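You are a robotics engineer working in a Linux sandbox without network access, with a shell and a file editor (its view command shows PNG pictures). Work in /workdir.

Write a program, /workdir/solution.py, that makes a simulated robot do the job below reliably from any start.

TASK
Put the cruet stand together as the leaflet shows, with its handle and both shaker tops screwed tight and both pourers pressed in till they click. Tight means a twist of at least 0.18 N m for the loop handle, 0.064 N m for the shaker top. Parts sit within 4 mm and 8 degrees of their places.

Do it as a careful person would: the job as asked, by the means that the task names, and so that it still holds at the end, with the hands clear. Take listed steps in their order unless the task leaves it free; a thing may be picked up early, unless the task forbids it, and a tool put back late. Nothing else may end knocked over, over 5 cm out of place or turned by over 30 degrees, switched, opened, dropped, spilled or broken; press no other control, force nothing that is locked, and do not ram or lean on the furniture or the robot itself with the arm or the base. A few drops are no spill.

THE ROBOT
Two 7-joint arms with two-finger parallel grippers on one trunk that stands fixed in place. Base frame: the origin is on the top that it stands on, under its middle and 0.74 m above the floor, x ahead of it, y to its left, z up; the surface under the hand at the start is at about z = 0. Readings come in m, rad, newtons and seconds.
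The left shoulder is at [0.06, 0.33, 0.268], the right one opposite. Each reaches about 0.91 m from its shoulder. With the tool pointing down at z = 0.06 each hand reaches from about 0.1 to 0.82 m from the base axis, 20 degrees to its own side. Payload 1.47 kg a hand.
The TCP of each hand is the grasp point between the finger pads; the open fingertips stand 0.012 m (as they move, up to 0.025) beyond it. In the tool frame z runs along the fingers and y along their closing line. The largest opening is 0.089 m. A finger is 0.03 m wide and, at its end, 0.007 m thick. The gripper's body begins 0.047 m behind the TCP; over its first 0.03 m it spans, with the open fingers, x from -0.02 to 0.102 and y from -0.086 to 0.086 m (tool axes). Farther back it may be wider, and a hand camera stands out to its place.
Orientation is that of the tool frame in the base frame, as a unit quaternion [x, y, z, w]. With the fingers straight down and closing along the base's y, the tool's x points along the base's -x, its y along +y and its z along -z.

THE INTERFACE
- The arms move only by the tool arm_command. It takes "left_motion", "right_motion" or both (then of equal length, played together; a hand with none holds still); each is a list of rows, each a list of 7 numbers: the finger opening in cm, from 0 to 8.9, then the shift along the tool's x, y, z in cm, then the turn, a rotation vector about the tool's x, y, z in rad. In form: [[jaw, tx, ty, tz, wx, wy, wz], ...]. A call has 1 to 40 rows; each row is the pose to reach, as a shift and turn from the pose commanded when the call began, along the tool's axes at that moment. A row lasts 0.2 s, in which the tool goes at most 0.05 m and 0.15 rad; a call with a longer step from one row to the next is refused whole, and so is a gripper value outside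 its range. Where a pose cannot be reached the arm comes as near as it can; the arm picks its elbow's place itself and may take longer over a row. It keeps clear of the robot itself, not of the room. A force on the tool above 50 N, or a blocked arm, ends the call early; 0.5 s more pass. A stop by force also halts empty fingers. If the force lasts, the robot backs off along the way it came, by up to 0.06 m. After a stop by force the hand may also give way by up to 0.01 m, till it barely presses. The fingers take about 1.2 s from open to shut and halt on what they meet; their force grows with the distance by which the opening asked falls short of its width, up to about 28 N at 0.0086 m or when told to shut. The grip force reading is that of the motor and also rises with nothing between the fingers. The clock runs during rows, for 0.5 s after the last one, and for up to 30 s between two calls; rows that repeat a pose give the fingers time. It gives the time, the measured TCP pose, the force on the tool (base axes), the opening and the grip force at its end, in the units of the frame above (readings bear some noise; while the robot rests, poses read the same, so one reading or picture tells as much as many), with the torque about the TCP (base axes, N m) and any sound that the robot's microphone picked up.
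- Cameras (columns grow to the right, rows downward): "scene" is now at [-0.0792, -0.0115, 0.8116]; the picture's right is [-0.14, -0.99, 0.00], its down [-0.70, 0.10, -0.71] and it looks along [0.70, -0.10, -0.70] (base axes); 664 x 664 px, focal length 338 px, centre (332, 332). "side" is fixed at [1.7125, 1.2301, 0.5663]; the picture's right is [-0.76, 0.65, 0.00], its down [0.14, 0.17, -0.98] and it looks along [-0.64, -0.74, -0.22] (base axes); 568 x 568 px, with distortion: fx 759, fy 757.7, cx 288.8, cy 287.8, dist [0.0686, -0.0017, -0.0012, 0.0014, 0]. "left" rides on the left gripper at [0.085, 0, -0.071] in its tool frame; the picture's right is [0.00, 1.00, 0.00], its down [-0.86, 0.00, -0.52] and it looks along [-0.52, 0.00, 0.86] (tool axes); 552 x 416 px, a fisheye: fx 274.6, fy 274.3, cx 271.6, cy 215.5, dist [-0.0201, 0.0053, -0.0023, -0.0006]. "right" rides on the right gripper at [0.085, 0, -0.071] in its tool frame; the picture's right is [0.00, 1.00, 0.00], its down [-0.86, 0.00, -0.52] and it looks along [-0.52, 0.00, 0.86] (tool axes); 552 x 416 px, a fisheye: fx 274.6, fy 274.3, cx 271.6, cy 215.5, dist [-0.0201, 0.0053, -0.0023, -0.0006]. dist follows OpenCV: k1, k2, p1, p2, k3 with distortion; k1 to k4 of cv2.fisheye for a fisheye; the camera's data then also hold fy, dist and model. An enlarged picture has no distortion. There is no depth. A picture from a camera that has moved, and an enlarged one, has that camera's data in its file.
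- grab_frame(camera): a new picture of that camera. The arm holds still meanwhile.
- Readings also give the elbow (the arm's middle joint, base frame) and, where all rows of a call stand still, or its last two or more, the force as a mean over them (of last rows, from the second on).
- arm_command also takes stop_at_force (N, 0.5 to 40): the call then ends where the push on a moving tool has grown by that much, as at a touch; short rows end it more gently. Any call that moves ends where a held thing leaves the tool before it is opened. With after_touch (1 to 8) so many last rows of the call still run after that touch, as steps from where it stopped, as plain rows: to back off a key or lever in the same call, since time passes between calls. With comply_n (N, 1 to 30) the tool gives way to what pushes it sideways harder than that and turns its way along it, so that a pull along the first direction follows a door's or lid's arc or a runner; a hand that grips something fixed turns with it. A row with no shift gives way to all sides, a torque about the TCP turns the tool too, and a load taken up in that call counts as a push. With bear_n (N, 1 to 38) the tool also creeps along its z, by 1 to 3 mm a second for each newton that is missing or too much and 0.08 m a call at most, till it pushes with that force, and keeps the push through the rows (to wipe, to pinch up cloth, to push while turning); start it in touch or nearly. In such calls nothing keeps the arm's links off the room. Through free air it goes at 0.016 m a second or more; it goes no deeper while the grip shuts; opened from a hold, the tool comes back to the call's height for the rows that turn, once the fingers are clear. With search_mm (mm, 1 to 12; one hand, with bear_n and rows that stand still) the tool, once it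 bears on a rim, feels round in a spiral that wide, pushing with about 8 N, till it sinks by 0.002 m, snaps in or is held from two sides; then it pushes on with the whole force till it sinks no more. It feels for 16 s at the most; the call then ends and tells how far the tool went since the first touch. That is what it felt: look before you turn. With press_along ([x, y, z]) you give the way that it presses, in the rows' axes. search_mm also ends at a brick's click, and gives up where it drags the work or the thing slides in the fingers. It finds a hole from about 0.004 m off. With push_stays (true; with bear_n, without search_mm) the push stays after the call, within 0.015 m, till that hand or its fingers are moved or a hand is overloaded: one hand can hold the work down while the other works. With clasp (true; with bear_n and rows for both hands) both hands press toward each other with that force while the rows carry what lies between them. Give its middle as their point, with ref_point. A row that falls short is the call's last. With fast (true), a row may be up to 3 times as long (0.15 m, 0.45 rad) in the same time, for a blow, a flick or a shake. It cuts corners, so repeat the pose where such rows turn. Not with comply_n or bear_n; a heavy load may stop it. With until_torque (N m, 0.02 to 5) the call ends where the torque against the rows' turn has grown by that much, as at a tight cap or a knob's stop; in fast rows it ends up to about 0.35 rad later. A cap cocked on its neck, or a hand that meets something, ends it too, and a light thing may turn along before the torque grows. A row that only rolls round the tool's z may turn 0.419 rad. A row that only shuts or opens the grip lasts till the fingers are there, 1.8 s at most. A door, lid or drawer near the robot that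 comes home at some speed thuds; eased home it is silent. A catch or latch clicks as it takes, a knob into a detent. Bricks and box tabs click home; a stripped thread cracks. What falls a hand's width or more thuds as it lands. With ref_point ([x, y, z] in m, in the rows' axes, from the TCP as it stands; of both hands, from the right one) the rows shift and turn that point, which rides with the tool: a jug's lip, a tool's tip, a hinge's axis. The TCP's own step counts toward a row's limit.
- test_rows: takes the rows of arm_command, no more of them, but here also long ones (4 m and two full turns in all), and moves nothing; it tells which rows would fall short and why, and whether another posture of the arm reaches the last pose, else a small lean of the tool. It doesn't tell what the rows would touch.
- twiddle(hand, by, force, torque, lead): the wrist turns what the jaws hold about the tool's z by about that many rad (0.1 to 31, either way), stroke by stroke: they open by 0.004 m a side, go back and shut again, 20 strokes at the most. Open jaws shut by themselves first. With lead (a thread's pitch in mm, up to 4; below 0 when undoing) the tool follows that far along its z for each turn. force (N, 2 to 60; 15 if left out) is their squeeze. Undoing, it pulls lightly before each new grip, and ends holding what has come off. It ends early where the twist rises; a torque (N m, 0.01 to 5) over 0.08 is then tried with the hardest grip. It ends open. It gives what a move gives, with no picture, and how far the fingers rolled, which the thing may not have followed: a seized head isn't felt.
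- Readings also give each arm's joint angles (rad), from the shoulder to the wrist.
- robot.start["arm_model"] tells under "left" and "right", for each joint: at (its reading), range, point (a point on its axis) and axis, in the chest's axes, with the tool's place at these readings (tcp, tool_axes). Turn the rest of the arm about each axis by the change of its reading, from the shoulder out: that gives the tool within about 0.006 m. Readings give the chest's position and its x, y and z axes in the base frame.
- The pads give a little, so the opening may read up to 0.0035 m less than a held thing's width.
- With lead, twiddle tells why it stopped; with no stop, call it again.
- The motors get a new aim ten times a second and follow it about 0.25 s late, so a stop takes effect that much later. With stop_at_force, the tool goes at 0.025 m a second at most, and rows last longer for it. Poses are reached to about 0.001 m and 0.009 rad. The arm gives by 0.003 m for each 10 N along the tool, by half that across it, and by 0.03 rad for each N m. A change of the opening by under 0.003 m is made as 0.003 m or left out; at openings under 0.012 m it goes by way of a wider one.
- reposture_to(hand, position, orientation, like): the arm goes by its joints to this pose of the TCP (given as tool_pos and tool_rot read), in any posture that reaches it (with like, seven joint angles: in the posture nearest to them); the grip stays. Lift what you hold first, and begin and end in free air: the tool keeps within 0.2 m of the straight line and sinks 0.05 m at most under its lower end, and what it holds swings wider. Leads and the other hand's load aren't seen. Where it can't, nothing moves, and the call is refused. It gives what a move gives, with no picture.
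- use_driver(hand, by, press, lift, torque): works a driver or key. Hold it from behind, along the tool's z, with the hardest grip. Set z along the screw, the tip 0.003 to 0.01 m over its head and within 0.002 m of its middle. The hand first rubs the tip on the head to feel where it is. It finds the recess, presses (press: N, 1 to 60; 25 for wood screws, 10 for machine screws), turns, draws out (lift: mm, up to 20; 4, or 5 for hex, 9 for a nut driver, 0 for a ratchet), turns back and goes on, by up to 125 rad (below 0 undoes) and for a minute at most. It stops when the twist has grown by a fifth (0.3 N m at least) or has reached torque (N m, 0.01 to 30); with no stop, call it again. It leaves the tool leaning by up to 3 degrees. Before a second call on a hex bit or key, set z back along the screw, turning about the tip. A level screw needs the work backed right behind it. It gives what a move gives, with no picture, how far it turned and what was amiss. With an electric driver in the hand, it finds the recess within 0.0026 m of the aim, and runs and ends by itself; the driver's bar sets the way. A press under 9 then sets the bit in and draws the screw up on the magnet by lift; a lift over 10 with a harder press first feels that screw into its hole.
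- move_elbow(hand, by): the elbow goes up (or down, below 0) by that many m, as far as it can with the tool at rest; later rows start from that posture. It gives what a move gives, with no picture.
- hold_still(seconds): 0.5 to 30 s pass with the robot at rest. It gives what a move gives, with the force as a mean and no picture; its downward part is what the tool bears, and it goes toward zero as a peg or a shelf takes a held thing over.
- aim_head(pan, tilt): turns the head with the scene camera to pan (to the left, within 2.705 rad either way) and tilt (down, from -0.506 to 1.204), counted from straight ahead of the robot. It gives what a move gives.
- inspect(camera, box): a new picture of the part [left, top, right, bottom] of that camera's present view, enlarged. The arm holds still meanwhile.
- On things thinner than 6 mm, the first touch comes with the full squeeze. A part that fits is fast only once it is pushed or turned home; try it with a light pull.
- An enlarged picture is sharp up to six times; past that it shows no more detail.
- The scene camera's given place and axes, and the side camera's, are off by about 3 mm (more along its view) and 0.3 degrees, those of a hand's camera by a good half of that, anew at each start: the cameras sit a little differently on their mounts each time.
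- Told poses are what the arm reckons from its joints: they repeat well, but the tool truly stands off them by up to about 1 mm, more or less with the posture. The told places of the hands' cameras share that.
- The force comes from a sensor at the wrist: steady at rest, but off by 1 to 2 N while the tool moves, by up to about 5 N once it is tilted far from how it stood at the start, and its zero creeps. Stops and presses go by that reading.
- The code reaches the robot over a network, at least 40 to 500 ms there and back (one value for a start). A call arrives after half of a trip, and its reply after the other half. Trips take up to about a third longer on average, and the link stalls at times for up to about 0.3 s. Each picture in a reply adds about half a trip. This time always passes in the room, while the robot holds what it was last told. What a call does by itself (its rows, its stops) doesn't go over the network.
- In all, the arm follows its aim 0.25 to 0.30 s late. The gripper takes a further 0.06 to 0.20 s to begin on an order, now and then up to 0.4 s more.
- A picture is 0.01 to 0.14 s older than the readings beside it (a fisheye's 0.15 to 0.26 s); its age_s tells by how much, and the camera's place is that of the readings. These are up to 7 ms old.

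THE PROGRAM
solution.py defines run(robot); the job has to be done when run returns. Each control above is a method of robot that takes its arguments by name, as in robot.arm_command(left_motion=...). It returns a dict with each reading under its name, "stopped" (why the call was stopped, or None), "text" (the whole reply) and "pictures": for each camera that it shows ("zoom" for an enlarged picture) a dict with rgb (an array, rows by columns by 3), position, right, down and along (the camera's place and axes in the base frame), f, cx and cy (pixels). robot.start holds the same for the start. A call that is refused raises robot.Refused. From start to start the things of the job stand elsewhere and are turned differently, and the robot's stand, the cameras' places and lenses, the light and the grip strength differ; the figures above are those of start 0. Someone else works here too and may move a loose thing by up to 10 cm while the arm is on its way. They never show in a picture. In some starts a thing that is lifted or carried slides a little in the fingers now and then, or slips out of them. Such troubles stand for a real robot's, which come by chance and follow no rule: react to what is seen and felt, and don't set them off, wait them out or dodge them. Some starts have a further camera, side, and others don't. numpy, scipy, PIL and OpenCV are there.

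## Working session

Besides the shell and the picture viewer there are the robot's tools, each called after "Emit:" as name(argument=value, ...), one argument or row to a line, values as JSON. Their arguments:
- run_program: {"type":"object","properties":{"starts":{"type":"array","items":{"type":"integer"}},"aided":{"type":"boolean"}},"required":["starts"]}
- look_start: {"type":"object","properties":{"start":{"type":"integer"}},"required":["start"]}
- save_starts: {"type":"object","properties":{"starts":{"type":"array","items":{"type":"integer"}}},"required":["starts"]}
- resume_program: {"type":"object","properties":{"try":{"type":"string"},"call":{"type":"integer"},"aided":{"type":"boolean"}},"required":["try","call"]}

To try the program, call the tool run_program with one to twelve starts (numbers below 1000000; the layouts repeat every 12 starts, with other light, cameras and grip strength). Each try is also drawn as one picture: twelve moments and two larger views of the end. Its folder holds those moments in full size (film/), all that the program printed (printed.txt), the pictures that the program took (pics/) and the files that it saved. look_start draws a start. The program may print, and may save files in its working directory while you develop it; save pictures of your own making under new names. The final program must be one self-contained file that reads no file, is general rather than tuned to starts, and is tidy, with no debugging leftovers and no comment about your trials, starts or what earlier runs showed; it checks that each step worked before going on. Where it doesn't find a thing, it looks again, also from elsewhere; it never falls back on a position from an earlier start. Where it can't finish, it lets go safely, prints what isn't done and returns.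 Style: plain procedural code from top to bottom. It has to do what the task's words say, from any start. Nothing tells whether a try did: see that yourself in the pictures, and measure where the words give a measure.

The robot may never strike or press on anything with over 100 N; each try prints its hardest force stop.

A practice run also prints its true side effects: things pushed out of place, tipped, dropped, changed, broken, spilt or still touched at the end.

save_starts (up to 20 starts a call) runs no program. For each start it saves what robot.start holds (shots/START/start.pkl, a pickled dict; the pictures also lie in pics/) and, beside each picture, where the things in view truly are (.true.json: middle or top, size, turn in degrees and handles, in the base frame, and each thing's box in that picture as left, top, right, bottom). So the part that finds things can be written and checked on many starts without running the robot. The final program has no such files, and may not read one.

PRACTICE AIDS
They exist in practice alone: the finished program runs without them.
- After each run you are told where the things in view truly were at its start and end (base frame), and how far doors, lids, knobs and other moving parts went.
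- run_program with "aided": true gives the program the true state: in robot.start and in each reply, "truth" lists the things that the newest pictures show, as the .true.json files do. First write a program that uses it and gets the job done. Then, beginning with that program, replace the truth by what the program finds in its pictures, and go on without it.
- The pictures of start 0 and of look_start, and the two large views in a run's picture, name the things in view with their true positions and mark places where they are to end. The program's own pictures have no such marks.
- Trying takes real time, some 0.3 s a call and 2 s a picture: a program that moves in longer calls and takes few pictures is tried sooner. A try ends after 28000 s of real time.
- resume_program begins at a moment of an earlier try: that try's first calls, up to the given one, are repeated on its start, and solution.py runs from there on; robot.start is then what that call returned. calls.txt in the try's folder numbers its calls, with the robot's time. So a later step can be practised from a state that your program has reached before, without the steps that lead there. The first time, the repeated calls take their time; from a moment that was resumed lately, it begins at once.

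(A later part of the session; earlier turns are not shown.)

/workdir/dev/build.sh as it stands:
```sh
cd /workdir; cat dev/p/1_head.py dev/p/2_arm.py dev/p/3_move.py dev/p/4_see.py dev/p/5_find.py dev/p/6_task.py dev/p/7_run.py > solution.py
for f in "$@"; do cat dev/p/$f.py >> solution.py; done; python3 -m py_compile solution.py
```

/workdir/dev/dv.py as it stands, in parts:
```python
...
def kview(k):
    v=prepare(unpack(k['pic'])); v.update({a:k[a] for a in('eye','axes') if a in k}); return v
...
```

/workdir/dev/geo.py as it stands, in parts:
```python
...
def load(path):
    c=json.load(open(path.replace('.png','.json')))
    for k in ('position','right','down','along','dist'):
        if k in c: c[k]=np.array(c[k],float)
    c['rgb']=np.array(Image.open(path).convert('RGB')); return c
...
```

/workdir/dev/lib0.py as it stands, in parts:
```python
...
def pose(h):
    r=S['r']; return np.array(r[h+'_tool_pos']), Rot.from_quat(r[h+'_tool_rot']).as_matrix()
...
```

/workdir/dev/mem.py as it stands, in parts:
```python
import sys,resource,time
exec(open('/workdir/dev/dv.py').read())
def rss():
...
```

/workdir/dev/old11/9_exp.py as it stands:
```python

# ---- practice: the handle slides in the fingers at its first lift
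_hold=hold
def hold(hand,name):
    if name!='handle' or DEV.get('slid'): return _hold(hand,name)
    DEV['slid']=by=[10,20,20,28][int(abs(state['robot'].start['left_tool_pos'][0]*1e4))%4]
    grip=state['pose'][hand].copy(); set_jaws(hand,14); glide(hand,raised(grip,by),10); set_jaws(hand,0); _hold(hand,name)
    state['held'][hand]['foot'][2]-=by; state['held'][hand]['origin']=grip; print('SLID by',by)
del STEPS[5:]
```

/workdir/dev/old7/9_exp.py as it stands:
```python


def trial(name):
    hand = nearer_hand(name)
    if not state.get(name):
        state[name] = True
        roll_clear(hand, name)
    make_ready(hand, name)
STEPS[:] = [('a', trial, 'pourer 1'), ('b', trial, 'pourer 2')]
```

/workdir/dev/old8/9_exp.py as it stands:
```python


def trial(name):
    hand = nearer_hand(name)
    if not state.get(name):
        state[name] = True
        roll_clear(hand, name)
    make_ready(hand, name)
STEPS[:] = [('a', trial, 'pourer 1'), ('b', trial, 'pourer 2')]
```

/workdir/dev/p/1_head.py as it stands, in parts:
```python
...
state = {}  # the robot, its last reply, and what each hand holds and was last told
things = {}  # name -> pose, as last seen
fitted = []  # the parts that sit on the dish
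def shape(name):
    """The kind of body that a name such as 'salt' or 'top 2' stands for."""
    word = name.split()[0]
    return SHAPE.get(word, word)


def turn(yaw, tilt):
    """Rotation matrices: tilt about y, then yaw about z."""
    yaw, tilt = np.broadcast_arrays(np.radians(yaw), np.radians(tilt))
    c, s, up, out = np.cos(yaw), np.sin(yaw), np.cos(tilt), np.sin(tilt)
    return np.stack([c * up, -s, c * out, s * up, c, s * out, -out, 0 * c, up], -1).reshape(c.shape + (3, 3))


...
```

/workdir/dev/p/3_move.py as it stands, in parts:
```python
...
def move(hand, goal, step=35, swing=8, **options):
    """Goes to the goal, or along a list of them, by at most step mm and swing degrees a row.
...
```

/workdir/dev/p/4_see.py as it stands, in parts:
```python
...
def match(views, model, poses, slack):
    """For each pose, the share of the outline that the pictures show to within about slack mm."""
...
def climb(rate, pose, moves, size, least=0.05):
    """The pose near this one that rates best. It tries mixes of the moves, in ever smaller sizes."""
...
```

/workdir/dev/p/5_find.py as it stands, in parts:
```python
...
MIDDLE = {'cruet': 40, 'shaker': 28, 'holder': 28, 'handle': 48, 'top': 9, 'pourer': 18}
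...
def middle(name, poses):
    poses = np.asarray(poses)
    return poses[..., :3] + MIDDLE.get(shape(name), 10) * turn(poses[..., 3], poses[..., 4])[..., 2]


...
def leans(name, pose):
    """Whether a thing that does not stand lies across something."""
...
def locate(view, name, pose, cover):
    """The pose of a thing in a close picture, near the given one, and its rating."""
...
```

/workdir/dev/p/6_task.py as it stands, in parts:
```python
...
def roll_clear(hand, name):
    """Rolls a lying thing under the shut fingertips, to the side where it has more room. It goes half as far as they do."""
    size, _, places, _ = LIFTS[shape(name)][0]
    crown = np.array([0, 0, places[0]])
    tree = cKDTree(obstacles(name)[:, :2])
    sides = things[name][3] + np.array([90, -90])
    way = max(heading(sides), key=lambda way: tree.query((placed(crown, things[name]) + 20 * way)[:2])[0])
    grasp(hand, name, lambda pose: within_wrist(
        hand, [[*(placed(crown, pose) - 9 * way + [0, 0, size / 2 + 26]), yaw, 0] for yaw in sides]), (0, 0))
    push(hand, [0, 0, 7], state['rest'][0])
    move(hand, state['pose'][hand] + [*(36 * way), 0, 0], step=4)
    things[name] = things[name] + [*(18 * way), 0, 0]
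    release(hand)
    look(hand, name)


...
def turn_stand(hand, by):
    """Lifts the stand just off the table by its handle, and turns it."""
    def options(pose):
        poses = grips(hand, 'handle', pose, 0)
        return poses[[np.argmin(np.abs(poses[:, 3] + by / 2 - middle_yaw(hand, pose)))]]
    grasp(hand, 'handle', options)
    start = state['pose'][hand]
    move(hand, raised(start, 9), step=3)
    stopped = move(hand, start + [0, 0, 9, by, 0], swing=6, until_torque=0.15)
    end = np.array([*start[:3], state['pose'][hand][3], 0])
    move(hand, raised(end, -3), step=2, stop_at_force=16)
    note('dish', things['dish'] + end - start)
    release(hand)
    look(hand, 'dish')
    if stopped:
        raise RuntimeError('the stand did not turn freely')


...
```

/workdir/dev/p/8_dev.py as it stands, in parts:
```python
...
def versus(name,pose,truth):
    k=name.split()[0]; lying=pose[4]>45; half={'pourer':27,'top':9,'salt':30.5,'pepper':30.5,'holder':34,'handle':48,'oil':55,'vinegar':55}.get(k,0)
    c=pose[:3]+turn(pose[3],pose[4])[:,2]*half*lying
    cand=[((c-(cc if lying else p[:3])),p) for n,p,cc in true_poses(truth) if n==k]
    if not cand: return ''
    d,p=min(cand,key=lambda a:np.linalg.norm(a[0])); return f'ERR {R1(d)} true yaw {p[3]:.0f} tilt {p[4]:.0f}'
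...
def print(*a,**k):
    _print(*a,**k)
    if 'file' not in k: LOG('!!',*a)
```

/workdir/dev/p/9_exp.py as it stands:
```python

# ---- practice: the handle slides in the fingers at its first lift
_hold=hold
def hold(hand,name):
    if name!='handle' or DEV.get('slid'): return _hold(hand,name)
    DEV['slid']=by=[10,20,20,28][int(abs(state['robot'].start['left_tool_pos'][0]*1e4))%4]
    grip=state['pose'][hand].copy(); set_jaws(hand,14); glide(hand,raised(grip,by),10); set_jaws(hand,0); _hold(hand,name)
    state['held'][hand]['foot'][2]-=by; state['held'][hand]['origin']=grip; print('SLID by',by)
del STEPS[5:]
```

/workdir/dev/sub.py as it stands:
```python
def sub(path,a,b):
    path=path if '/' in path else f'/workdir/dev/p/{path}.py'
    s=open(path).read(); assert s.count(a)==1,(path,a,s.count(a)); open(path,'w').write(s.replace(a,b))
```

```bash
cd /workdir; cat > dev/leantest.py <<'E'
exec(open('/workdir/dev/dv.py').read())
import re,sys
from multiprocessing import Pool
jobs=[]
for log in sorted(glob.glob('/workdir/runs/0[45]*/log.txt')):
    for l in open(log):
        m=re.match(r'\s+LOOK (k\d+) (\w+( \d)?) \[(.*?)\]',l)
        if m and 5<float(m[4].split(',')[4])<175 and not (m[2].startswith('pourer') and float(m[4].split(',')[4])==90 and 'ERR' in l and 'tilt 9' in l[-10:] and 0): jobs.append(os.path.dirname(log)+'/'+m[1]+'.pkl')
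old_refine=refine
def new_refine(views, name, model, pose, size, slack):
    if not leans(name,pose): return old_refine(views,name,model,pose,size,slack)
    ray=min((middle(name,pose)-v['eye'] for v in views),key=np.linalg.norm); ray/=np.linalg.norm(ray)
    moves=[[1,0,0,0,0],[0,1,0,0,0],[*np.cross(middle(name, pose) - pose[:3], [0, 0, np.radians(1.5)]), 1.5, 0],[*(-MIDDLE[shape(name)] * np.radians(3) * turn(*pose[3:])[:, 0]), 0, 3],[*(3*ray),0,0]]
    return climb(lambda poses, step: match(views, model, poses, max(step, slack)), pose, moves, size, slack / 4)
def one(f):
    global refine
    if not os.path.exists(f): return
    k=pickle.load(open(f,'rb')); things.clear(); things.update(k['things']); fitted[:]=k['fitted']; state.clear(); state.update(k['state'])
    name=k['name']
    if not leans(name,things[name]): return
    v=kview(k); out=[]
    for refine in (old_refine,new_refine):
        p,r=locate(v,name,things[name],k['cover'].astype(float)); out.append(f'{r:.2f} t{p[4]:.0f} '+re.sub(r' true yaw.*tilt',' T',versus(name,p,k['truth'])))
    return f'{f[14:]} {name}: '+'  |  '.join(out)
print(len(jobs))
with Pool(8) as P:
    for r in P.imap(one,jobs):
        if r: print(r.replace('ERR ','').replace(', ',','))
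E
nproc; timeout 550 python3 dev/leantest.py
```

```text
2
667
040_start38/k087.pkl pourer 1: 0.54 t86 [0.2,1.0,-0.4] T 87  |  0.55 t86 [-0.0,1.8,-1.7] T 87
040_start38/k088.pkl pourer 1: 0.55 t86 [0.2,0.7,-0.4] T 87  |  0.55 t87 [0.1,1.3,-1.4] T 87
040_start41/k108.pkl pourer 2: 0.58 t88 [-1.1,-0.5,0.4] T 90  |  0.59 t88 [-2.9,-0.5,-2.3] T 90
040_start41/k109.pkl pourer 2: 0.57 t88 [-1.1,-0.5,0.4] T 90  |  0.59 t88 [-2.9,-0.4,-2.3] T 90
040_start42/k088.pkl pourer 1: 0.56 t76 [0.8,-1.9,-0.8] T 77  |  0.59 t76 [-0.1,-3.1,-3.0] T 77
040_start42/k089.pkl pourer 1: 0.56 t76 [0.8,-1.4,-0.9] T 77  |  0.59 t78 [-0.1,-2.8,-3.4] T 77
040_start45/k097.pkl pourer 1: 0.58 t81 [0.7,-0.0,-0.7] T 82  |  0.61 t82 [-0.1,-1.1,-3.0] T 82
040_start45/k098.pkl pourer 1: 0.56 t81 [0.4,-0.0,-0.6] T 82  |  0.60 t83 [-0.7,-1.5,-4.4] T 82
040_start47/k099.pkl pourer 2: 0.56 t79 [0.1,0.8,-0.3] T 81  |  0.58 t80 [-1.1,1.8,-3.5] T 81
040_start47/k100.pkl pourer 2: 0.55 t79 [-0.1,0.7,-0.3] T 81  |  0.57 t79 [-1.0,1.4,-2.8] T 81
044_start40/k085.pkl pourer 1: 0.56 t87 [-0.6,0.3,0.5] T 90  |  0.57 t88 [-1.9,1.1,-2.1] T 90
044_start40/k086.pkl pourer 1: 0.55 t88 [-0.9,0.4,0.3] T 90  |  0.58 t89 [-2.4,1.3,-2.8] T 90
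044_start44/k106.pkl pourer 2: 0.66 t74 [-0.4,0.6,-0.5] T 76  |  0.66 t74 [-0.5,1.1,-1.6] T 76
044_start44/k107.pkl pourer 2: 0.64 t74 [-0.5,0.2,-0.5] T 76  |  0.65 t74 [-0.8,1.2,-2.2] T 76
044_start50/k099.pkl pourer 2: 0.60 t86 [-1.2,0.8,-0.3] T 87  |  0.60 t87 [-1.4,1.4,-1.7] T 87
044_start50/k100.pkl pourer 2: 0.58 t86 [-1.3,0.6,-0.4] T 87  |  0.59 t86 [-1.7,1.6,-2.0] T 87
044_start57/k085.pkl pourer 1: 0.61 t81 [0.8,-0.2,-0.6] T 82  |  0.64 t82 [-0.0,-1.2,-3.4] T 82
044_start57/k086.pkl pourer 1: 0.62 t82 [0.4,-0.1,-0.7] T 82  |  0.64 t82 [-0.1,-0.8,-2.0] T 82
045_start64/k032.pkl handle: 0.22 t85 [-83.1,420.8,-34.5] T 47  |  0.20 t82 [-84.8,425.6,-42.1] T 47
045_start66/k114.pkl pourer 1: 0.61 t77 [0.6,-1.8,-1.0] T 77  |  0.61 t77 [0.3,-2.4,-1.9] T 77
045_start66/k115.pkl pourer 1: 0.59 t76 [0.5,-2.2,-0.9] T 77  |  0.60 t77 [-0.1,-3.0,-2.5] T 77
046_start60/k084.pkl top 1: 0.24 t86 [74.7,-18.1,7.0] T 0  |  0.24 t86 [76.1,-18.2,9.7] T 0
046_start60/k085.pkl top 1: 0.28 t91 [79.1,-17.0,7.0] T 0  |  0.29 t91 [72.7,-17.3,-9.3] T 0
046_start60/k086.pkl top 1: 0.22 t93 [103.8,-20.0,7.0] T 0  |  0.21 t93 [100.0,-20.6,-0.0] T 0
046_start60/k087.pkl top 1: 0.17 t84 [110.2,-23.9,7.0] T 0  |  0.18 t84 [109.7,-27.2,14.4] T 0
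046_start60/k088.pkl top 1: 0.33 t65 [121.6,-17.9,6.9] T 0  |  0.34 t64 [121.4,-18.2,7.9] T 0
046_start60/k090.pkl top 1: 0.22 t86 [75.0,-17.9,7.0] T 0  |  0.23 t87 [70.4,-18.5,-0.4] T 0
046_start60/k092.pkl top 1: 0.32 t90 [110.2,-19.7,7.0] T 0  |  0.22 t86 [93.3,-18.0,-22.0] T 0
046_start60/k093.pkl top 1: 0.39 t89 [98.1,-19.6,7.0] T 0  |  0.40 t89 [101.4,-19.3,11.5] T 0
046_start60/k094.pkl top 1: 0.22 t87 [73.8,-18.4,7.0] T 0  |  0.22 t87 [74.6,-18.4,8.3] T 0
046_start60/k095.pkl top 1: 0.28 t91 [76.2,-17.2,7.0] T 0  |  0.28 t92 [71.4,-17.6,-4.1] T 0
046_start60/k096.pkl top 1: 0.29 t92 [70.9,-17.2,7.0] T 0  |  0.29 t91 [71.7,-17.0,9.1] T 0
046_start60/k097.pkl top 1: 0.30 t89 [78.3,-16.4,7.0] T 0  |  0.32 t90 [68.8,-17.0,-9.1] T 0
046_start60/k098.pkl top 1: 0.17 t84 [89.5,-24.2,7.0] T 0  |  0.18 t84 [85.3,-21.1,0.6] T 0
046_start60/k099.pkl top 1: 0.32 t63 [98.7,-17.7,6.9] T 0  |  0.32 t64 [98.8,-17.5,6.2] T 0
046_start60/k101.pkl top 1: 0.23 t86 [64.3,-18.5,7.0] T 0  |  0.23 t86 [62.3,-18.4,2.7] T 0
046_start60/k105.pkl top 1: 0.31 t105 [-112.6,-17.4,0.6] T 90  |  0.31 t105 [-112.4,-17.3,0.9] T 90
046_start60/k106.pkl top 1: 0.44 t95 [-109.5,-17.5,0.6] T 90  |  0.57 t88 [-99.1,-12.1,15.9] T 90
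046_start60/k107.pkl top 1: 0.33 t93 [-97.6,-11.2,0.6] T 90  |  0.36 t97 [-95.8,-8.8,9.8] T 90
046_start60/k108.pkl top 1: 0.28 t94 [-99.2,-11.9,0.6] T 90  |  0.39 t96 [-95.3,-7.7,12.4] T 90
046_start60/k109.pkl top 1: 0.29 t96 [-99.2,-11.1,0.6] T 90  |  0.40 t95 [-95.1,-6.9,12.7] T 90
046_start61/k090.pkl top 1: 0.26 t99 [-157.0,253.2,3.0] T 0  |  0.27 t106 [-156.4,251.9,8.5] T 0
046_start62/k062.pkl top 1: 0.23 t86 [-166.6,-594.9,-0.1] T 30  |  0.23 t86 [-165.7,-594.8,1.9] T 30
046_start62/k064.pkl top 1: 0.27 t92 [-182.8,-592.7,-0.1] T 30  |  0.29 t91 [-205.8,-591.3,-37.3] T 30
046_start62/k066.pkl top 1: 0.23 t84 [-181.9,-589.4,38.8] T 30  |  0.27 t94 [-183.0,-593.8,43.0] T 30
046_start62/k068.pkl top 1: 0.21 t86 [-128.7,-597.3,-0.1] T 30  |  0.29 t85 [-144.9,-597.0,-23.8] T 30
046_start62/k070.pkl top 1: 0.35 t86 [-129.3,-596.9,3.9] T 30  |  0.47 t86 [-142.2,-597.5,-12.8] T 30
046_start62/k072.pkl top 1: 0.23 t65 [-189.2,-579.7,10.7] T 30  |  0.28 t72 [-190.0,-588.9,26.7] T 30
046_start62/k074.pkl top 1: 0.13 t94 [-112.2,-597.1,38.7] T 30  |  0.16 t93 [-108.6,-604.8,55.5] T 30
046_start63/k024.pkl handle: 0.77 t84 [0.0,-1.5,-6.7] T 84  |  0.82 t84 [-0.1,-1.2,-5.0] T 84
046_start63/k025.pkl handle: 0.13 t73 [-48.0,72.3,-2.9] T 95  |  0.16 t66 [-47.8,78.6,7.7] T 95
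046_start64/k059.pkl top 1: 0.73 t40 [5.3,4.9,0.7] T 40  |  0.73 t40 [5.7,5.0,1.4] T 40
046_start64/k060.pkl top 1: 0.71 t40 [5.7,5.5,0.7] T 40  |  0.71 t40 [5.5,5.5,0.4] T 40
046_start64/k061.pkl top 1: 0.19 t29 [-23.7,24.4,-8.3] T 180  |  0.30 t13 [-6.5,23.6,23.2] T 180
046_start64/k075.pkl top 1: 0.28 t91 [62.8,76.4,-4.0] T 90  |  0.29 t91 [57.2,76.2,-14.5] T 90
046_start64/k141.pkl pourer 1: 0.57 t87 [0.8,-0.3,0.4] T 90  |  0.58 t89 [-0.6,0.7,-2.1] T 90
046_start64/k142.pkl pourer 1: 0.56 t88 [0.5,-0.8,0.4] T 90  |  0.57 t89 [-0.9,0.2,-2.1] T 90
046_start65/k114.pkl pourer 2: 0.61 t87 [0.8,-0.0,0.4] T 90  |  0.63 t88 [-0.7,0.1,-2.0] T 90
046_start65/k115.pkl pourer 2: 0.59 t88 [0.8,-0.6,0.4] T 90  |  0.62 t89 [-1.4,-0.5,-3.1] T 90
046_start65/k123.pkl pourer 2: 0.66 t75 [-0.1,0.3,-0.7] T 77  |  0.68 t78 [-1.5,0.4,-3.9] T 77
046_start65/k124.pkl pourer 2: 0.62 t75 [0.4,0.0,-0.7] T 77  |  0.67 t76 [-0.8,0.3,-3.6] T 77
046_start65/k125.pkl pourer 2: 0.69 t80 [0.2,0.1,-0.5] T 83  |  0.72 t81 [-1.3,0.4,-3.0] T 83
046_start65/k126.pkl pourer 2: 0.64 t82 [0.3,0.2,-0.8] T 83  |  0.65 t82 [-0.2,-0.8,-2.8] T 83
046_start65/k127.pkl pourer 2: 0.64 t81 [0.3,0.2,-0.7] T 83  |  0.66 t81 [-0.3,-0.8,-2.7] T 83
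046_start67/k031.pkl handle: 0.62 t101 [-2.4,-1.5,-2.2] T 95  |  0.68 t93 [-1.9,-5.9,-10.1] T 95
046_start67/k032.pkl handle: 0.54 t97 [-2.8,7.1,-2.2] T 95  |  0.57 t93 [-2.5,1.4,-9.5] T 95
046_start67/k034.pkl handle: 0.58 t97 [-2.3,6.9,-2.4] T 95  |  0.58 t96 [-2.8,7.7,-4.8] T 95
046_start67/k035.pkl handle: 0.59 t97 [-2.0,6.9,-2.4] T 95  |  0.59 t96 [-2.2,7.1,-3.1] T 95
046_start67/k036.pkl handle: 0.51 t95 [-0.4,11.0,-2.4] T 95  |  0.55 t95 [-3.8,14.1,-8.6] T 95
046_start67/k037.pkl handle: 0.47 t98 [-0.9,5.7,-2.4] T 95  |  0.56 t90 [-9.1,2.0,-22.1] T 95
046_start67/k042.pkl handle: 0.74 t97 [-1.3,-1.0,-2.5] T 95  |  0.75 t95 [-2.6,-2.3,-6.2] T 95
047_start68/k116.pkl oil: 0.55 t90 [0.8,0.4,-0.9] T 89  |  0.55 t90 [0.8,0.4,-0.9] T 89
047_start68/k117.pkl oil: 0.54 t90 [0.8,0.2,-1.0] T 89  |  0.54 t90 [1.2,-0.2,-0.5] T 89
047_start68/k142.pkl pourer 2: 0.64 t74 [0.3,0.7,-0.6] T 76  |  0.64 t74 [0.3,0.9,-0.9] T 76
047_start68/k143.pkl pourer 2: 0.63 t74 [0.2,0.9,-0.5] T 76  |  0.63 t74 [0.2,0.9,-0.5] T 76
047_start68/k151.pkl pourer 2: 0.47 t88 [1.3,0.7,0.3] T 90  |  0.48 t88 [2.4,-1.4,-2.8] T 90
047_start68/k152.pkl pourer 2: 0.59 t87 [0.4,0.2,0.4] T 90  |  0.61 t88 [1.9,-2.1,-3.0] T 90
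047_start69/k060.pkl pepper: 0.33 t76 [-13.0,-6.0,-14.5] T 180  |  0.38 t62 [-20.1,-4.4,-21.6] T 180
047_start69/k062.pkl pepper: 0.48 t159 [9.3,-6.1,8.8] T 180  |  0.41 t162 [12.6,-2.1,30.5] T 180
047_start69/k066.pkl pepper: 0.41 t157 [9.9,-9.5,8.8] T 180  |  0.55 t160 [15.6,-2.8,33.3] T 180
047_start69/k069.pkl pepper: 0.26 t79 [-140.1,35.4,19.2] T 180  |  0.32 t82 [-146.6,33.6,7.7] T 180
047_start69/k073.pkl pepper: 0.38 t128 [-14.3,12.0,-0.7] T 180  |  0.48 t142 [-6.5,7.8,16.8] T 180
047_start69/k077.pkl pepper: 0.30 t90 [-6.1,0.7,-15.0] T 180  |  0.32 t88 [-8.6,-2.4,-34.9] T 180
047_start69/k079.pkl pepper: 0.27 t96 [2.6,-25.0,-15.3] T 180  |  0.27 t96 [2.4,-24.7,-15.6] T 180
047_start70/k037.pkl holder: 0.18 t92 [44.1,-75.7,-22.2] T 12  |  0.28 t101 [58.7,-72.0,5.1] T 12
047_start70/k039.pkl holder: 0.17 t90 [27.3,78.7,-28.0] T 12  |  0.17 t90 [27.3,78.7,-28.0] T 12
047_start70/k049.pkl holder: 0.35 t110 [-31.9,-3.7,-23.9] T 12  |  0.37 t109 [-34.0,-4.4,-29.0] T 12
047_start70/k056.pkl holder: 0.35 t33 [-31.1,-7.9,13.8] T 12  |  0.38 t32 [-28.6,-10.6,20.0] T 12
047_start70/k057.pkl holder: 0.68 t45 [-43.7,-6.6,17.0] T 12  |  0.81 t36 [-34.7,-11.7,24.2] T 12
047_start70/k061.pkl holder: 0.24 t20 [-19.0,8.6,4.7] T 9  |  0.27 t20 [-15.6,10.3,15.4] T 9
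047_start71/k094.pkl top 2: 0.69 t40 [-7.1,6.9,-1.3] T 40  |  0.77 t41 [-5.2,7.1,2.1] T 40
047_start71/k095.pkl top 2: 0.66 t39 [-7.0,6.6,-1.5] T 40  |  0.76 t41 [-5.0,7.0,2.7] T 40
047_start71/k096.pkl top 2: 0.11 t90 [19.3,17.5,7.0] T 180  |  0.11 t90 [19.3,17.5,7.0] T 180
047_start71/k139.pkl pourer 1: 0.74 t78 [0.1,-0.5,-0.2] T 80  |  0.76 t79 [-0.5,-1.1,-2.4] T 80
047_start71/k140.pkl pourer 1: 0.70 t78 [0.4,-0.3,-0.2] T 80  |  0.73 t80 [-0.7,-1.3,-3.5] T 80
047_start71/k154.pkl pourer 1: 0.15 t78 [196.1,52.7,1.9] T 90  |  0.17 t81 [189.0,53.5,-13.3] T 90
047_start71/k164.pkl pourer 1: 0.52 t87 [-0.7,-0.0,0.4] T 90  |  0.57 t88 [-2.3,-0.5,-2.8] T 90
047_start71/k165.pkl pourer 1: 0.50 t88 [-0.5,-0.6,0.4] T 90  |  0.55 t88 [-2.6,-0.8,-3.5] T 90
047_start72/k120.pkl pourer 1: 0.60 t90 [0.3,0.5,-0.1] T 90  |  0.62 t91 [-0.6,-0.4,-2.8] T 90
047_start72/k121.pkl pourer 1: 0.59 t91 [0.3,0.2,-0.2] T 90  |  0.60 t91 [-0.3,-0.4,-1.9] T 90
047_start73/k028.pkl handle: 0.24 t117 [-6.5,-3.3,-18.2] T 48  |  0.26 t113 [-9.1,-1.5,-24.1] T 48
047_start73/k030.pkl handle: 0.15 t81 [-0.4,-114.7,-36.0] T 48  |  0.14 t73 [-6.9,-115.8,-44.3] T 48
047_start73/k033.pkl handle: 0.48 t63 [2.5,4.5,-7.6] T 48  |  0.48 t58 [2.4,4.9,-8.7] T 48
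047_start73/k034.pkl handle: 0.43 t64 [1.1,7.6,-7.6] T 48  |  0.46 t57 [1.3,9.5,-11.1] T 48
047_start75/k030.pkl handle: 0.48 t149 [-13.3,24.2,19.2] T 80  |  0.49 t147 [-16.1,24.2,12.7] T 80
047_start75/k031.pkl handle: 0.42 t148 [-13.7,23.3,19.2] T 80  |  0.42 t142 [-20.4,23.3,4.0] T 80
047_start75/k033.pkl handle: 0.17 t69 [-10.9,-0.8,-15.2] T 80  |  0.26 t74 [-9.6,6.2,3.3] T 80
047_start75/k035.pkl handle: 0.19 t66 [-35.9,-7.7,-15.5] T 80  |  0.19 t66 [-35.8,-7.6,-14.8] T 80
047_start75/k037.pkl handle: 0.20 t67 [-1.3,-15.8,6.0] T 80  |  0.23 t57 [-3.1,-0.4,-9.9] T 80
047_start75/k039.pkl handle: 0.28 t83 [-20.6,-20.4,-15.1] T 80  |  0.32 t78 [-22.6,-12.9,-25.4] T 80
047_start75/k045.pkl handle: 0.26 t92 [-0.3,-1.9,7.5] T 80  |  0.39 t102 [2.8,-4.2,-20.6] T 80
052_start101/k096.pkl pourer 2: 0.55 t88 [-0.3,-1.0,0.4] T 90  |  0.56 t88 [-2.1,-1.1,-2.4] T 90
052_start101/k097.pkl pourer 2: 0.53 t88 [-0.1,-0.5,0.3] T 90  |  0.56 t88 [-2.3,-0.4,-3.0] T 90
052_start108/k085.pkl pourer 1: 0.59 t91 [-0.2,0.2,-0.2] T 90  |  0.59 t91 [-0.3,0.1,-0.5] T 90
052_start108/k086.pkl pourer 1: 0.58 t91 [0.1,0.2,-0.1] T 90  |  0.58 t89 [-0.5,-0.4,-0.8] T 90
052_start110/k085.pkl pourer 1: 0.62 t86 [-0.5,-1.7,-0.4] T 87  |  0.63 t87 [-0.6,-0.8,-2.2] T 87
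052_start110/k086.pkl pourer 1: 0.62 t87 [-0.6,-1.4,-0.5] T 87  |  0.63 t87 [-0.7,-0.8,-1.4] T 87
052_start112/k085.pkl pourer 1: 0.53 t90 [-1.1,1.4,0.0] T 90  |  0.53 t90 [-1.1,1.4,0.0] T 90
055_start113/k099.pkl pourer 2: 0.59 t87 [0.5,-0.4,0.4] T 90  |  0.61 t89 [-1.6,-0.2,-3.1] T 90
055_start113/k100.pkl pourer 2: 0.58 t87 [0.1,-0.1,0.4] T 90  |  0.60 t88 [-1.6,-0.1,-2.4] T 90
055_start114/k090.pkl pourer 1: 0.61 t76 [-0.0,-1.8,-0.8] T 77  |  0.62 t76 [-0.7,-2.6,-2.4] T 77
055_start114/k091.pkl pourer 1: 0.58 t76 [-0.2,-1.6,-0.8] T 77  |  0.60 t77 [-1.0,-2.7,-3.1] T 77
055_start116/k096.pkl pourer 2: 0.72 t74 [-0.4,1.3,-0.5] T 76  |  0.72 t74 [-0.4,1.3,-0.5] T 76
055_start116/k097.pkl pourer 2: 0.69 t74 [-0.5,1.1,-0.6] T 76  |  0.69 t74 [-0.6,1.2,-0.9] T 76
055_start117/k090.pkl pourer 1: 0.60 t81 [0.6,-0.6,-0.5] T 82  |  0.62 t81 [0.1,-1.2,-2.3] T 82
055_start117/k091.pkl pourer 1: 0.60 t81 [0.3,-0.3,-0.5] T 82  |  0.63 t82 [-0.4,-1.2,-3.0] T 82
055_start119/k116.pkl pourer 2: 0.75 t79 [0.4,0.5,-0.3] T 81  |  0.77 t81 [-1.0,-0.9,-4.8] T 81
055_start119/k117.pkl pourer 2: 0.77 t79 [0.4,0.3,-0.3] T 81  |  0.80 t81 [-0.7,-0.9,-4.0] T 81
055_start120/k088.pkl pourer 1: 0.61 t90 [-0.3,0.3,-0.1] T 90  |  0.61 t90 [-0.5,0.0,-0.7] T 90
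055_start120/k089.pkl pourer 1: 0.61 t90 [-0.3,0.3,-0.1] T 90  |  0.62 t91 [-0.6,-0.1,-1.1] T 90
056_start108/k026.pkl handle: 0.75 t111 [-7.7,0.8,-11.7] T 112  |  0.75 t112 [-6.8,0.4,-10.1] T 112
056_start108/k027.pkl handle: 0.73 t111 [-6.9,2.1,-11.7] T 112  |  0.75 t112 [-5.5,1.4,-9.1] T 112
056_start108/k028.pkl handle: 0.63 t83 [-6.3,3.4,-7.5] T 83  |  0.66 t80 [-8.1,3.5,-11.0] T 83
056_start108/k029.pkl handle: 0.62 t79 [-2.0,-4.8,-7.5] T 83  |  0.65 t80 [-0.3,-2.2,-4.1] T 83
056_start108/k030.pkl handle: 0.69 t78 [-3.2,-3.8,-7.5] T 83  |  0.70 t77 [-1.6,-1.8,-6.1] T 83
056_start108/k032.pkl handle: 0.74 t83 [-3.9,-4.4,-9.2] T 83  |  0.71 t80 [-3.7,-5.6,-12.4] T 83
056_start108/k033.pkl handle: 0.77 t82 [-3.4,-3.5,-9.2] T 83  |  0.78 t83 [-3.2,-3.3,-8.1] T 83
056_start108/k035.pkl handle: 0.76 t85 [-6.5,1.8,-9.2] T 83  |  0.76 t84 [-6.6,1.9,-9.6] T 83
056_start108/k036.pkl handle: 0.76 t84 [-6.5,1.3,-9.2] T 83  |  0.76 t85 [-5.9,1.0,-8.3] T 83
056_start108/k038.pkl handle: 0.67 t117 [-2.4,-0.2,7.7] T 83  |  0.68 t110 [-1.0,1.1,2.5] T 83
056_start108/k039.pkl handle: 0.66 t128 [-4.1,-2.2,8.1] T 83  |  0.66 t125 [-3.4,-1.6,7.2] T 83
056_start108/k041.pkl handle: 0.40 t66 [9.2,11.0,24.7] T 83  |  0.42 t57 [8.2,9.8,24.2] T 83
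056_start108/k042.pkl handle: 0.42 t93 [5.4,10.4,23.4] T 83  |  0.58 t85 [-5.3,-2.2,-8.7] T 83
056_start108/k044.pkl handle: 0.75 t84 [-5.8,1.4,-9.0] T 83  |  0.75 t84 [-6.3,1.4,-9.7] T 83
056_start108/k045.pkl handle: 0.77 t84 [-5.7,1.8,-9.0] T 83  |  0.77 t84 [-6.0,1.7,-9.3] T 83
056_start108/k047.pkl handle: 0.58 t87 [-35.4,-10.0,-9.0] T 83  |  0.67 t88 [-35.0,-6.0,-1.9] T 83
056_start108/k048.pkl handle: 0.62 t91 [-35.0,-9.1,-9.0] T 83  |  0.70 t90 [-34.9,-4.5,-2.6] T 83
056_start108/k049.pkl handle: 0.48 t88 [-33.7,-7.8,-9.0] T 83  |  0.49 t88 [-34.1,-8.5,-10.2] T 83
056_start108/k050.pkl handle: 0.71 t90 [-33.0,2.2,-9.0] T 83  |  0.73 t99 [-32.5,2.0,-3.1] T 83
056_start108/k052.pkl handle: 0.75 t84 [-33.1,1.5,-9.0] T 83  |  0.75 t85 [-33.1,1.6,-8.3] T 83
056_start108/k054.pkl handle: 0.70 t86 [-31.9,2.4,-9.0] T 83  |  0.71 t86 [-32.7,1.8,-7.5] T 83
056_start108/k056.pkl handle: 0.58 t91 [-35.1,-9.6,-9.0] T 83  |  0.67 t92 [-34.1,-5.3,-2.7] T 83
056_start108/k057.pkl handle: 0.58 t72 [-37.3,-5.0,-9.3] T 83  |  0.63 t87 [-34.9,-3.4,-1.9] T 83
056_start108/k058.pkl handle: 0.50 t89 [-38.2,-9.9,-9.2] T 83  |  0.48 t83 [-35.5,0.5,2.5] T 83
056_start108/k059.pkl handle: 0.71 t85 [-34.1,0.9,-9.2] T 83  |  0.83 t83 [-34.3,0.9,-6.2] T 83
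056_start108/k061.pkl handle: 0.70 t86 [-35.1,-0.5,-9.2] T 83  |  0.82 t88 [-35.5,-0.5,-9.2] T 83
056_start109/k028.pkl handle: 0.73 t93 [0.4,1.7,-0.0] T 95  |  0.73 t93 [0.4,1.7,-0.0] T 95
056_start118/k029.pkl handle: 0.58 t99 [-0.9,-1.4,0.0] T 95  |  0.65 t89 [-6.3,4.9,-15.0] T 95
056_start118/k030.pkl handle: 0.62 t99 [-0.4,-1.3,0.0] T 95  |  0.67 t90 [-6.1,5.5,-14.7] T 95
056_start119/k026.pkl handle: 0.81 t110 [1.0,3.1,-7.5] T 111  |  0.83 t108 [1.1,3.5,-8.9] T 111
056_start119/k027.pkl handle: 0.81 t110 [0.9,3.2,-7.5] T 111  |  0.81 t107 [1.0,3.8,-9.6] T 111
```

```bash
cd /workdir; python3 - <<'E'
exec(open('/workdir/dev/sub.py').read())
sub('6_task', "move(hand, state['pose'][hand] + [*(36 * way), 0, 0], step=4)\n    things[name] = things[name] + [*(18 * way), 0, 0]",
 "start = state['pose'][hand]\n    move(hand, start + [*(36 * way), 0, 0], step=4, stop_at_force=12)\n    things[name] = things[name] + (state['pose'][hand] - start) * [0.5, 0.5, 0, 0, 0]")
E
sed -i 's/\[10,20,20,28\]/[35,20,22,28]/' dev/p/9_exp.py; bash dev/build.sh 8_dev 9_exp
```

```text
(no output)
```

Emit:
run_program(
  starts=[103,108,109,119],
  aided=true,
)

```text
start 103: the program ran to its end; ended at 589 s after 302 calls; force stops 0; side effects: none; picture: runs/057_start103/film.png
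truly, at the start (base frame, m): cruet stand dish middle [0.516, 0.134, 0.044], turned 83.0 degrees; ring carrier middle [0.42, -0.179, 0.038], turned 88.0 degrees; oil cruet middle [0.577, -0.13, 0.059], turned 88.0 degrees; vinegar cruet middle [0.397, 0.355, 0.059], turned 90.0 degrees; salt shaker middle [0.497, 0.355, 0.035], turned 90.0 degrees; pepper shaker middle [0.573, -0.21, 0.035], turned 88.0 degrees; toothpick holder middle [0.587, 0.35, 0.038], turned 90.0 degrees; loop handle middle [0.511, -0.283, 0.052], turned 88.0 degrees; pourer middle [0.411, 0.452, 0.016], turned -83.0 degrees; pourer middle [0.496, 0.588, 0.012], turned 29.0 degrees; shaker top middle [0.535, 0.417, 0.013], turned -179.0 degrees; shaker top middle [0.472, 0.435, 0.013], turned 14.0 degrees; right cruet tray middle [0.497, 0.425, 0.008], turned 90.0 degrees; cruet leaflet middle [0.176, -0.006, 0.133], turned 93.0 degrees; left cruet tray middle [0.474, -0.201, 0.01], turned 88.0 degrees
truly, at the end (base frame, m): cruet stand dish middle [0.5, 0.08, 0.044], turned 100.0 degrees; ring carrier middle [0.499, 0.087, 0.04], turned -170.0 degrees; oil cruet middle [0.577, -0.13, 0.059], turned 88.0 degrees; vinegar cruet middle [0.397, 0.355, 0.059], turned 90.0 degrees; salt shaker middle [0.497, 0.355, 0.035], turned 90.0 degrees; pepper shaker middle [0.573, -0.21, 0.035], turned 88.0 degrees; toothpick holder middle [0.587, 0.35, 0.038], turned 90.0 degrees; loop handle middle [0.5, 0.08, 0.122], turned -3.0 degrees; pourer middle [0.411, 0.452, 0.016], turned -83.0 degrees; pourer middle [0.496, 0.588, 0.012], turned 29.0 degrees; shaker top middle [0.535, 0.417, 0.013], turned -179.0 degrees; shaker top middle [0.472, 0.435, 0.013], turned 14.0 degrees; right cruet tray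 middle [0.497, 0.425, 0.008], turned 90.0 degrees; red staff t-shirt middle [0.463, 0.737, 0.044], its own corners (two of the hem, then the upper outer ends) [[0.472, 0.642, 0.005], [0.444, 0.747, 0.002], [0.592, 0.656, 0.012], [0.403, 0.667, 0.001]], the middle of its top edge [0.495, 0.848, 0.005], 12% lying open; left cruet tray middle [0.474, -0.201, 0.01], turned 88.0 degrees
Mishap: the dish has slipped down in the fingers.
SLID by 35
The cruet stand is together.

start 108: the program ran to its end; ended at 462 s after 268 calls; force stops 0; side effects: none; picture: runs/057_start108/film.png
truly, at the start (base frame, m): cruet stand dish middle [0.567, -0.19, 0.044], turned -154.0 degrees; ring carrier middle [0.497, -0.463, 0.038], turned 78.0 degrees; oil cruet middle [0.66, -0.442, 0.059], turned 78.0 degrees; vinegar cruet middle [0.447, 0.105, 0.059], turned 90.0 degrees; salt shaker middle [0.547, 0.105, 0.035], turned 90.0 degrees; pepper shaker middle [0.643, -0.52, 0.035], turned 78.0 degrees; toothpick holder middle [0.637, 0.1, 0.038], turned 90.0 degrees; loop handle middle [0.568, -0.581, 0.052], turned 78.0 degrees; pourer middle [0.484, 0.172, 0.016], turned -130.0 degrees; pourer middle [0.447, 0.282, 0.016], turned -134.0 degrees; shaker top middle [0.542, 0.334, 0.009], turned -163.0 degrees; shaker top middle [0.647, 0.332, 0.009], turned 12.0 degrees; right cruet tray middle [0.547, 0.175, 0.008], turned 90.0 degrees; cruet leaflet middle [0.222, -0.08, 0.133], turned 88.0 degrees; red staff t-shirt middle [0.512, 0.487, 0.044], its own corners (two of the hem, then the upper outer ends) [[0.521, 0.393, 0.005], [0.493, 0.497, 0.002], [0.642, 0.406, 0.012], [0.453, 0.417, 0.001]], the middle of its top edge [0.545, 0.598, 0.005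], 12% lying open
truly, at the end (base frame, m): cruet stand dish middle [0.495, -0.102, 0.044], turned -170.0 degrees; ring carrier middle [0.494, -0.094, 0.04], turned -170.0 degrees; oil cruet middle [0.66, -0.442, 0.059], turned 78.0 degrees; vinegar cruet middle [0.447, 0.105, 0.059], turned 90.0 degrees; salt shaker middle [0.547, 0.105, 0.035], turned 90.0 degrees; pepper shaker middle [0.643, -0.52, 0.035], turned 78.0 degrees; toothpick holder middle [0.637, 0.1, 0.038], turned 90.0 degrees; loop handle middle [0.495, -0.102, 0.122], turned 174.0 degrees; pourer middle [0.484, 0.172, 0.016], turned -130.0 degrees; pourer middle [0.447, 0.282, 0.016], turned -134.0 degrees; shaker top middle [0.542, 0.334, 0.009], turned -163.0 degrees; shaker top middle [0.647, 0.332, 0.009], turned 12.0 degrees; red staff t-shirt middle [0.512, 0.487, 0.044], its own corners (two of the hem, then the upper outer ends) [[0.521, 0.393, 0.005], [0.493, 0.497, 0.002], [0.642, 0.406, 0.012], [0.453, 0.417, 0.001]], the middle of its top edge [0.545, 0.598, 0.005], 12% lying open; left cruet tray middle [0.546, -0.494, 0.01], turned 78.0 degrees
SLID by 22
The cruet stand is together.

start 109: the program ran to its end; ended at 466 s after 257 calls; force stops 0; side effects: none; picture: runs/057_start109/film.png
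truly, at the start (base frame, m): cruet stand dish middle [0.516, 0.138, 0.044], turned 177.0 degrees; ring carrier middle [0.425, -0.17, 0.038], turned 99.0 degrees; oil cruet middle [0.569, -0.092, 0.059], turned 99.0 degrees; vinegar cruet middle [0.411, 0.348, 0.059], turned 90.0 degrees; salt shaker middle [0.511, 0.349, 0.035], turned 90.0 degrees; pepper shaker middle [0.581, -0.171, 0.035], turned 99.0 degrees; toothpick holder middle [0.601, 0.344, 0.038], turned 90.0 degrees; loop handle middle [0.533, -0.254, 0.052], turned 99.0 degrees; pourer middle [0.417, 0.42, 0.016], turned 71.0 degrees; pourer middle [0.606, 0.579, 0.012], turned 175.0 degrees; shaker top middle [0.495, 0.446, 0.013], turned 137.0 degrees; shaker top middle [0.565, 0.394, 0.013], turned 75.0 degrees; cruet leaflet middle [0.169, 0.005, 0.133], turned 89.0 degrees; left cruet tray middle [0.482, -0.181, 0.01], turned 99.0 degrees
truly, at the end (base frame, m): cruet stand dish middle [0.494, 0.097, 0.044], turned -170.0 degrees; ring carrier middle [0.493, 0.105, 0.04], turned -170.0 degrees; oil cruet middle [0.569, -0.092, 0.059], turned 99.0 degrees; vinegar cruet middle [0.411, 0.348, 0.059], turned 90.0 degrees; salt shaker middle [0.511, 0.349, 0.035], turned 90.0 degrees; pepper shaker middle [0.581, -0.171, 0.035], turned 99.0 degrees; toothpick holder middle [0.601, 0.344, 0.038], turned 90.0 degrees; loop handle middle [0.494, 0.097, 0.122], turned -1.0 degrees; pourer middle [0.417, 0.42, 0.016], turned 71.0 degrees; pourer middle [0.606, 0.579, 0.012], turned 175.0 degrees; shaker top middle [0.495, 0.446, 0.013], turned 137.0 degrees; shaker top middle [0.565, 0.394, 0.013], turned 75.0 degrees; right cruet tray middle [0.511, 0.419, 0.008], turned 90.0 degrees; red staff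 t-shirt middle [0.463, 0.737, 0.044], its own corners (two of the hem, then the upper outer ends) [[0.472, 0.642, 0.005], [0.444, 0.747, 0.002], [0.592, 0.656, 0.012], [0.403, 0.667, 0.001]], the middle of its top edge [0.495, 0.848, 0.005], 12% lying open; left cruet tray middle [0.482, -0.181, 0.01], turned 99.0 degrees
SLID by 20
The cruet stand is together.

start 119: the program ran to its end; ended at 515 s after 276 calls; force stops 0; side effects: none; picture: runs/057_start119/film.png
truly, at the start (base frame, m): cruet stand dish middle [0.524, -0.066, 0.044], turned 64.0 degrees; ring carrier middle [0.431, -0.323, 0.038], turned 92.0 degrees; oil cruet middle [0.583, -0.263, 0.059], turned 92.0 degrees; vinegar cruet middle [0.397, 0.255, 0.059], turned 90.0 degrees; salt shaker middle [0.497, 0.255, 0.035], turned 90.0 degrees; pepper shaker middle [0.586, -0.343, 0.035], turned 92.0 degrees; toothpick holder middle [0.587, 0.25, 0.038], turned 90.0 degrees; loop handle middle [0.528, -0.42, 0.052], turned 92.0 degrees; pourer middle [0.514, 0.468, 0.014], turned 93.0 degrees; pourer middle [0.442, 0.425, 0.016], turned -75.0 degrees; shaker top middle [0.478, 0.334, 0.013], turned 153.0 degrees; shaker top middle [0.401, 0.365, 0.013], turned -43.0 degrees; cruet leaflet middle [0.164, 0.015, 0.133], turned 88.0 degrees; right cruet tray middle [0.497, 0.325, 0.008], turned 90.0 degrees
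truly, at the end (base frame, m): cruet stand dish middle [0.494, 0.008, 0.044], turned 98.0 degrees; ring carrier middle [0.493, 0.016, 0.04], turned -172.0 degrees; oil cruet middle [0.583, -0.263, 0.059], turned 92.0 degrees; vinegar cruet middle [0.397, 0.255, 0.059], turned 90.0 degrees; salt shaker middle [0.497, 0.255, 0.035], turned 90.0 degrees; pepper shaker middle [0.586, -0.343, 0.035], turned 92.0 degrees; toothpick holder middle [0.587, 0.25, 0.038], turned 90.0 degrees; loop handle middle [0.494, 0.008, 0.122], turned 175.0 degrees; pourer middle [0.514, 0.468, 0.014], turned 93.0 degrees; pourer middle [0.442, 0.425, 0.016], turned -75.0 degrees; shaker top middle [0.478, 0.334, 0.013], turned 153.0 degrees; shaker top middle [0.401, 0.365, 0.013], turned -43.0 degrees; red staff t-shirt middle [0.463, 0.637, 0.044], its own corners (two of the hem, then the upper outer ends) [[0.472, 0.542, 0.005], [0.444, 0.647, 0.002], [0.592, 0.556, 0.012], [0.403, 0.567, 0.001]], the middle of its top edge [0.495, 0.748, 0.005], 12% lying open; left cruet tray middle [0.486, -0.341, 0.01], turned 92.0 degrees; right cruet tray middle [0.497, 0.325, 0.008], turned 90.0 degrees
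SLID by 28
The cruet stand is together.
```

```bash
cd /workdir; bash dev/build.sh; cp solution.py dev/sol_057.py; bash dev/build.sh 8_dev; tail -5 solution.py; ls runs | tail -5
```

```text
    return ok
_print=print
def print(*a,**k):
    _print(*a,**k)
    if 'file' not in k: LOG('!!',*a)
056_start119
057_start103
057_start108
057_start109
057_start119
```

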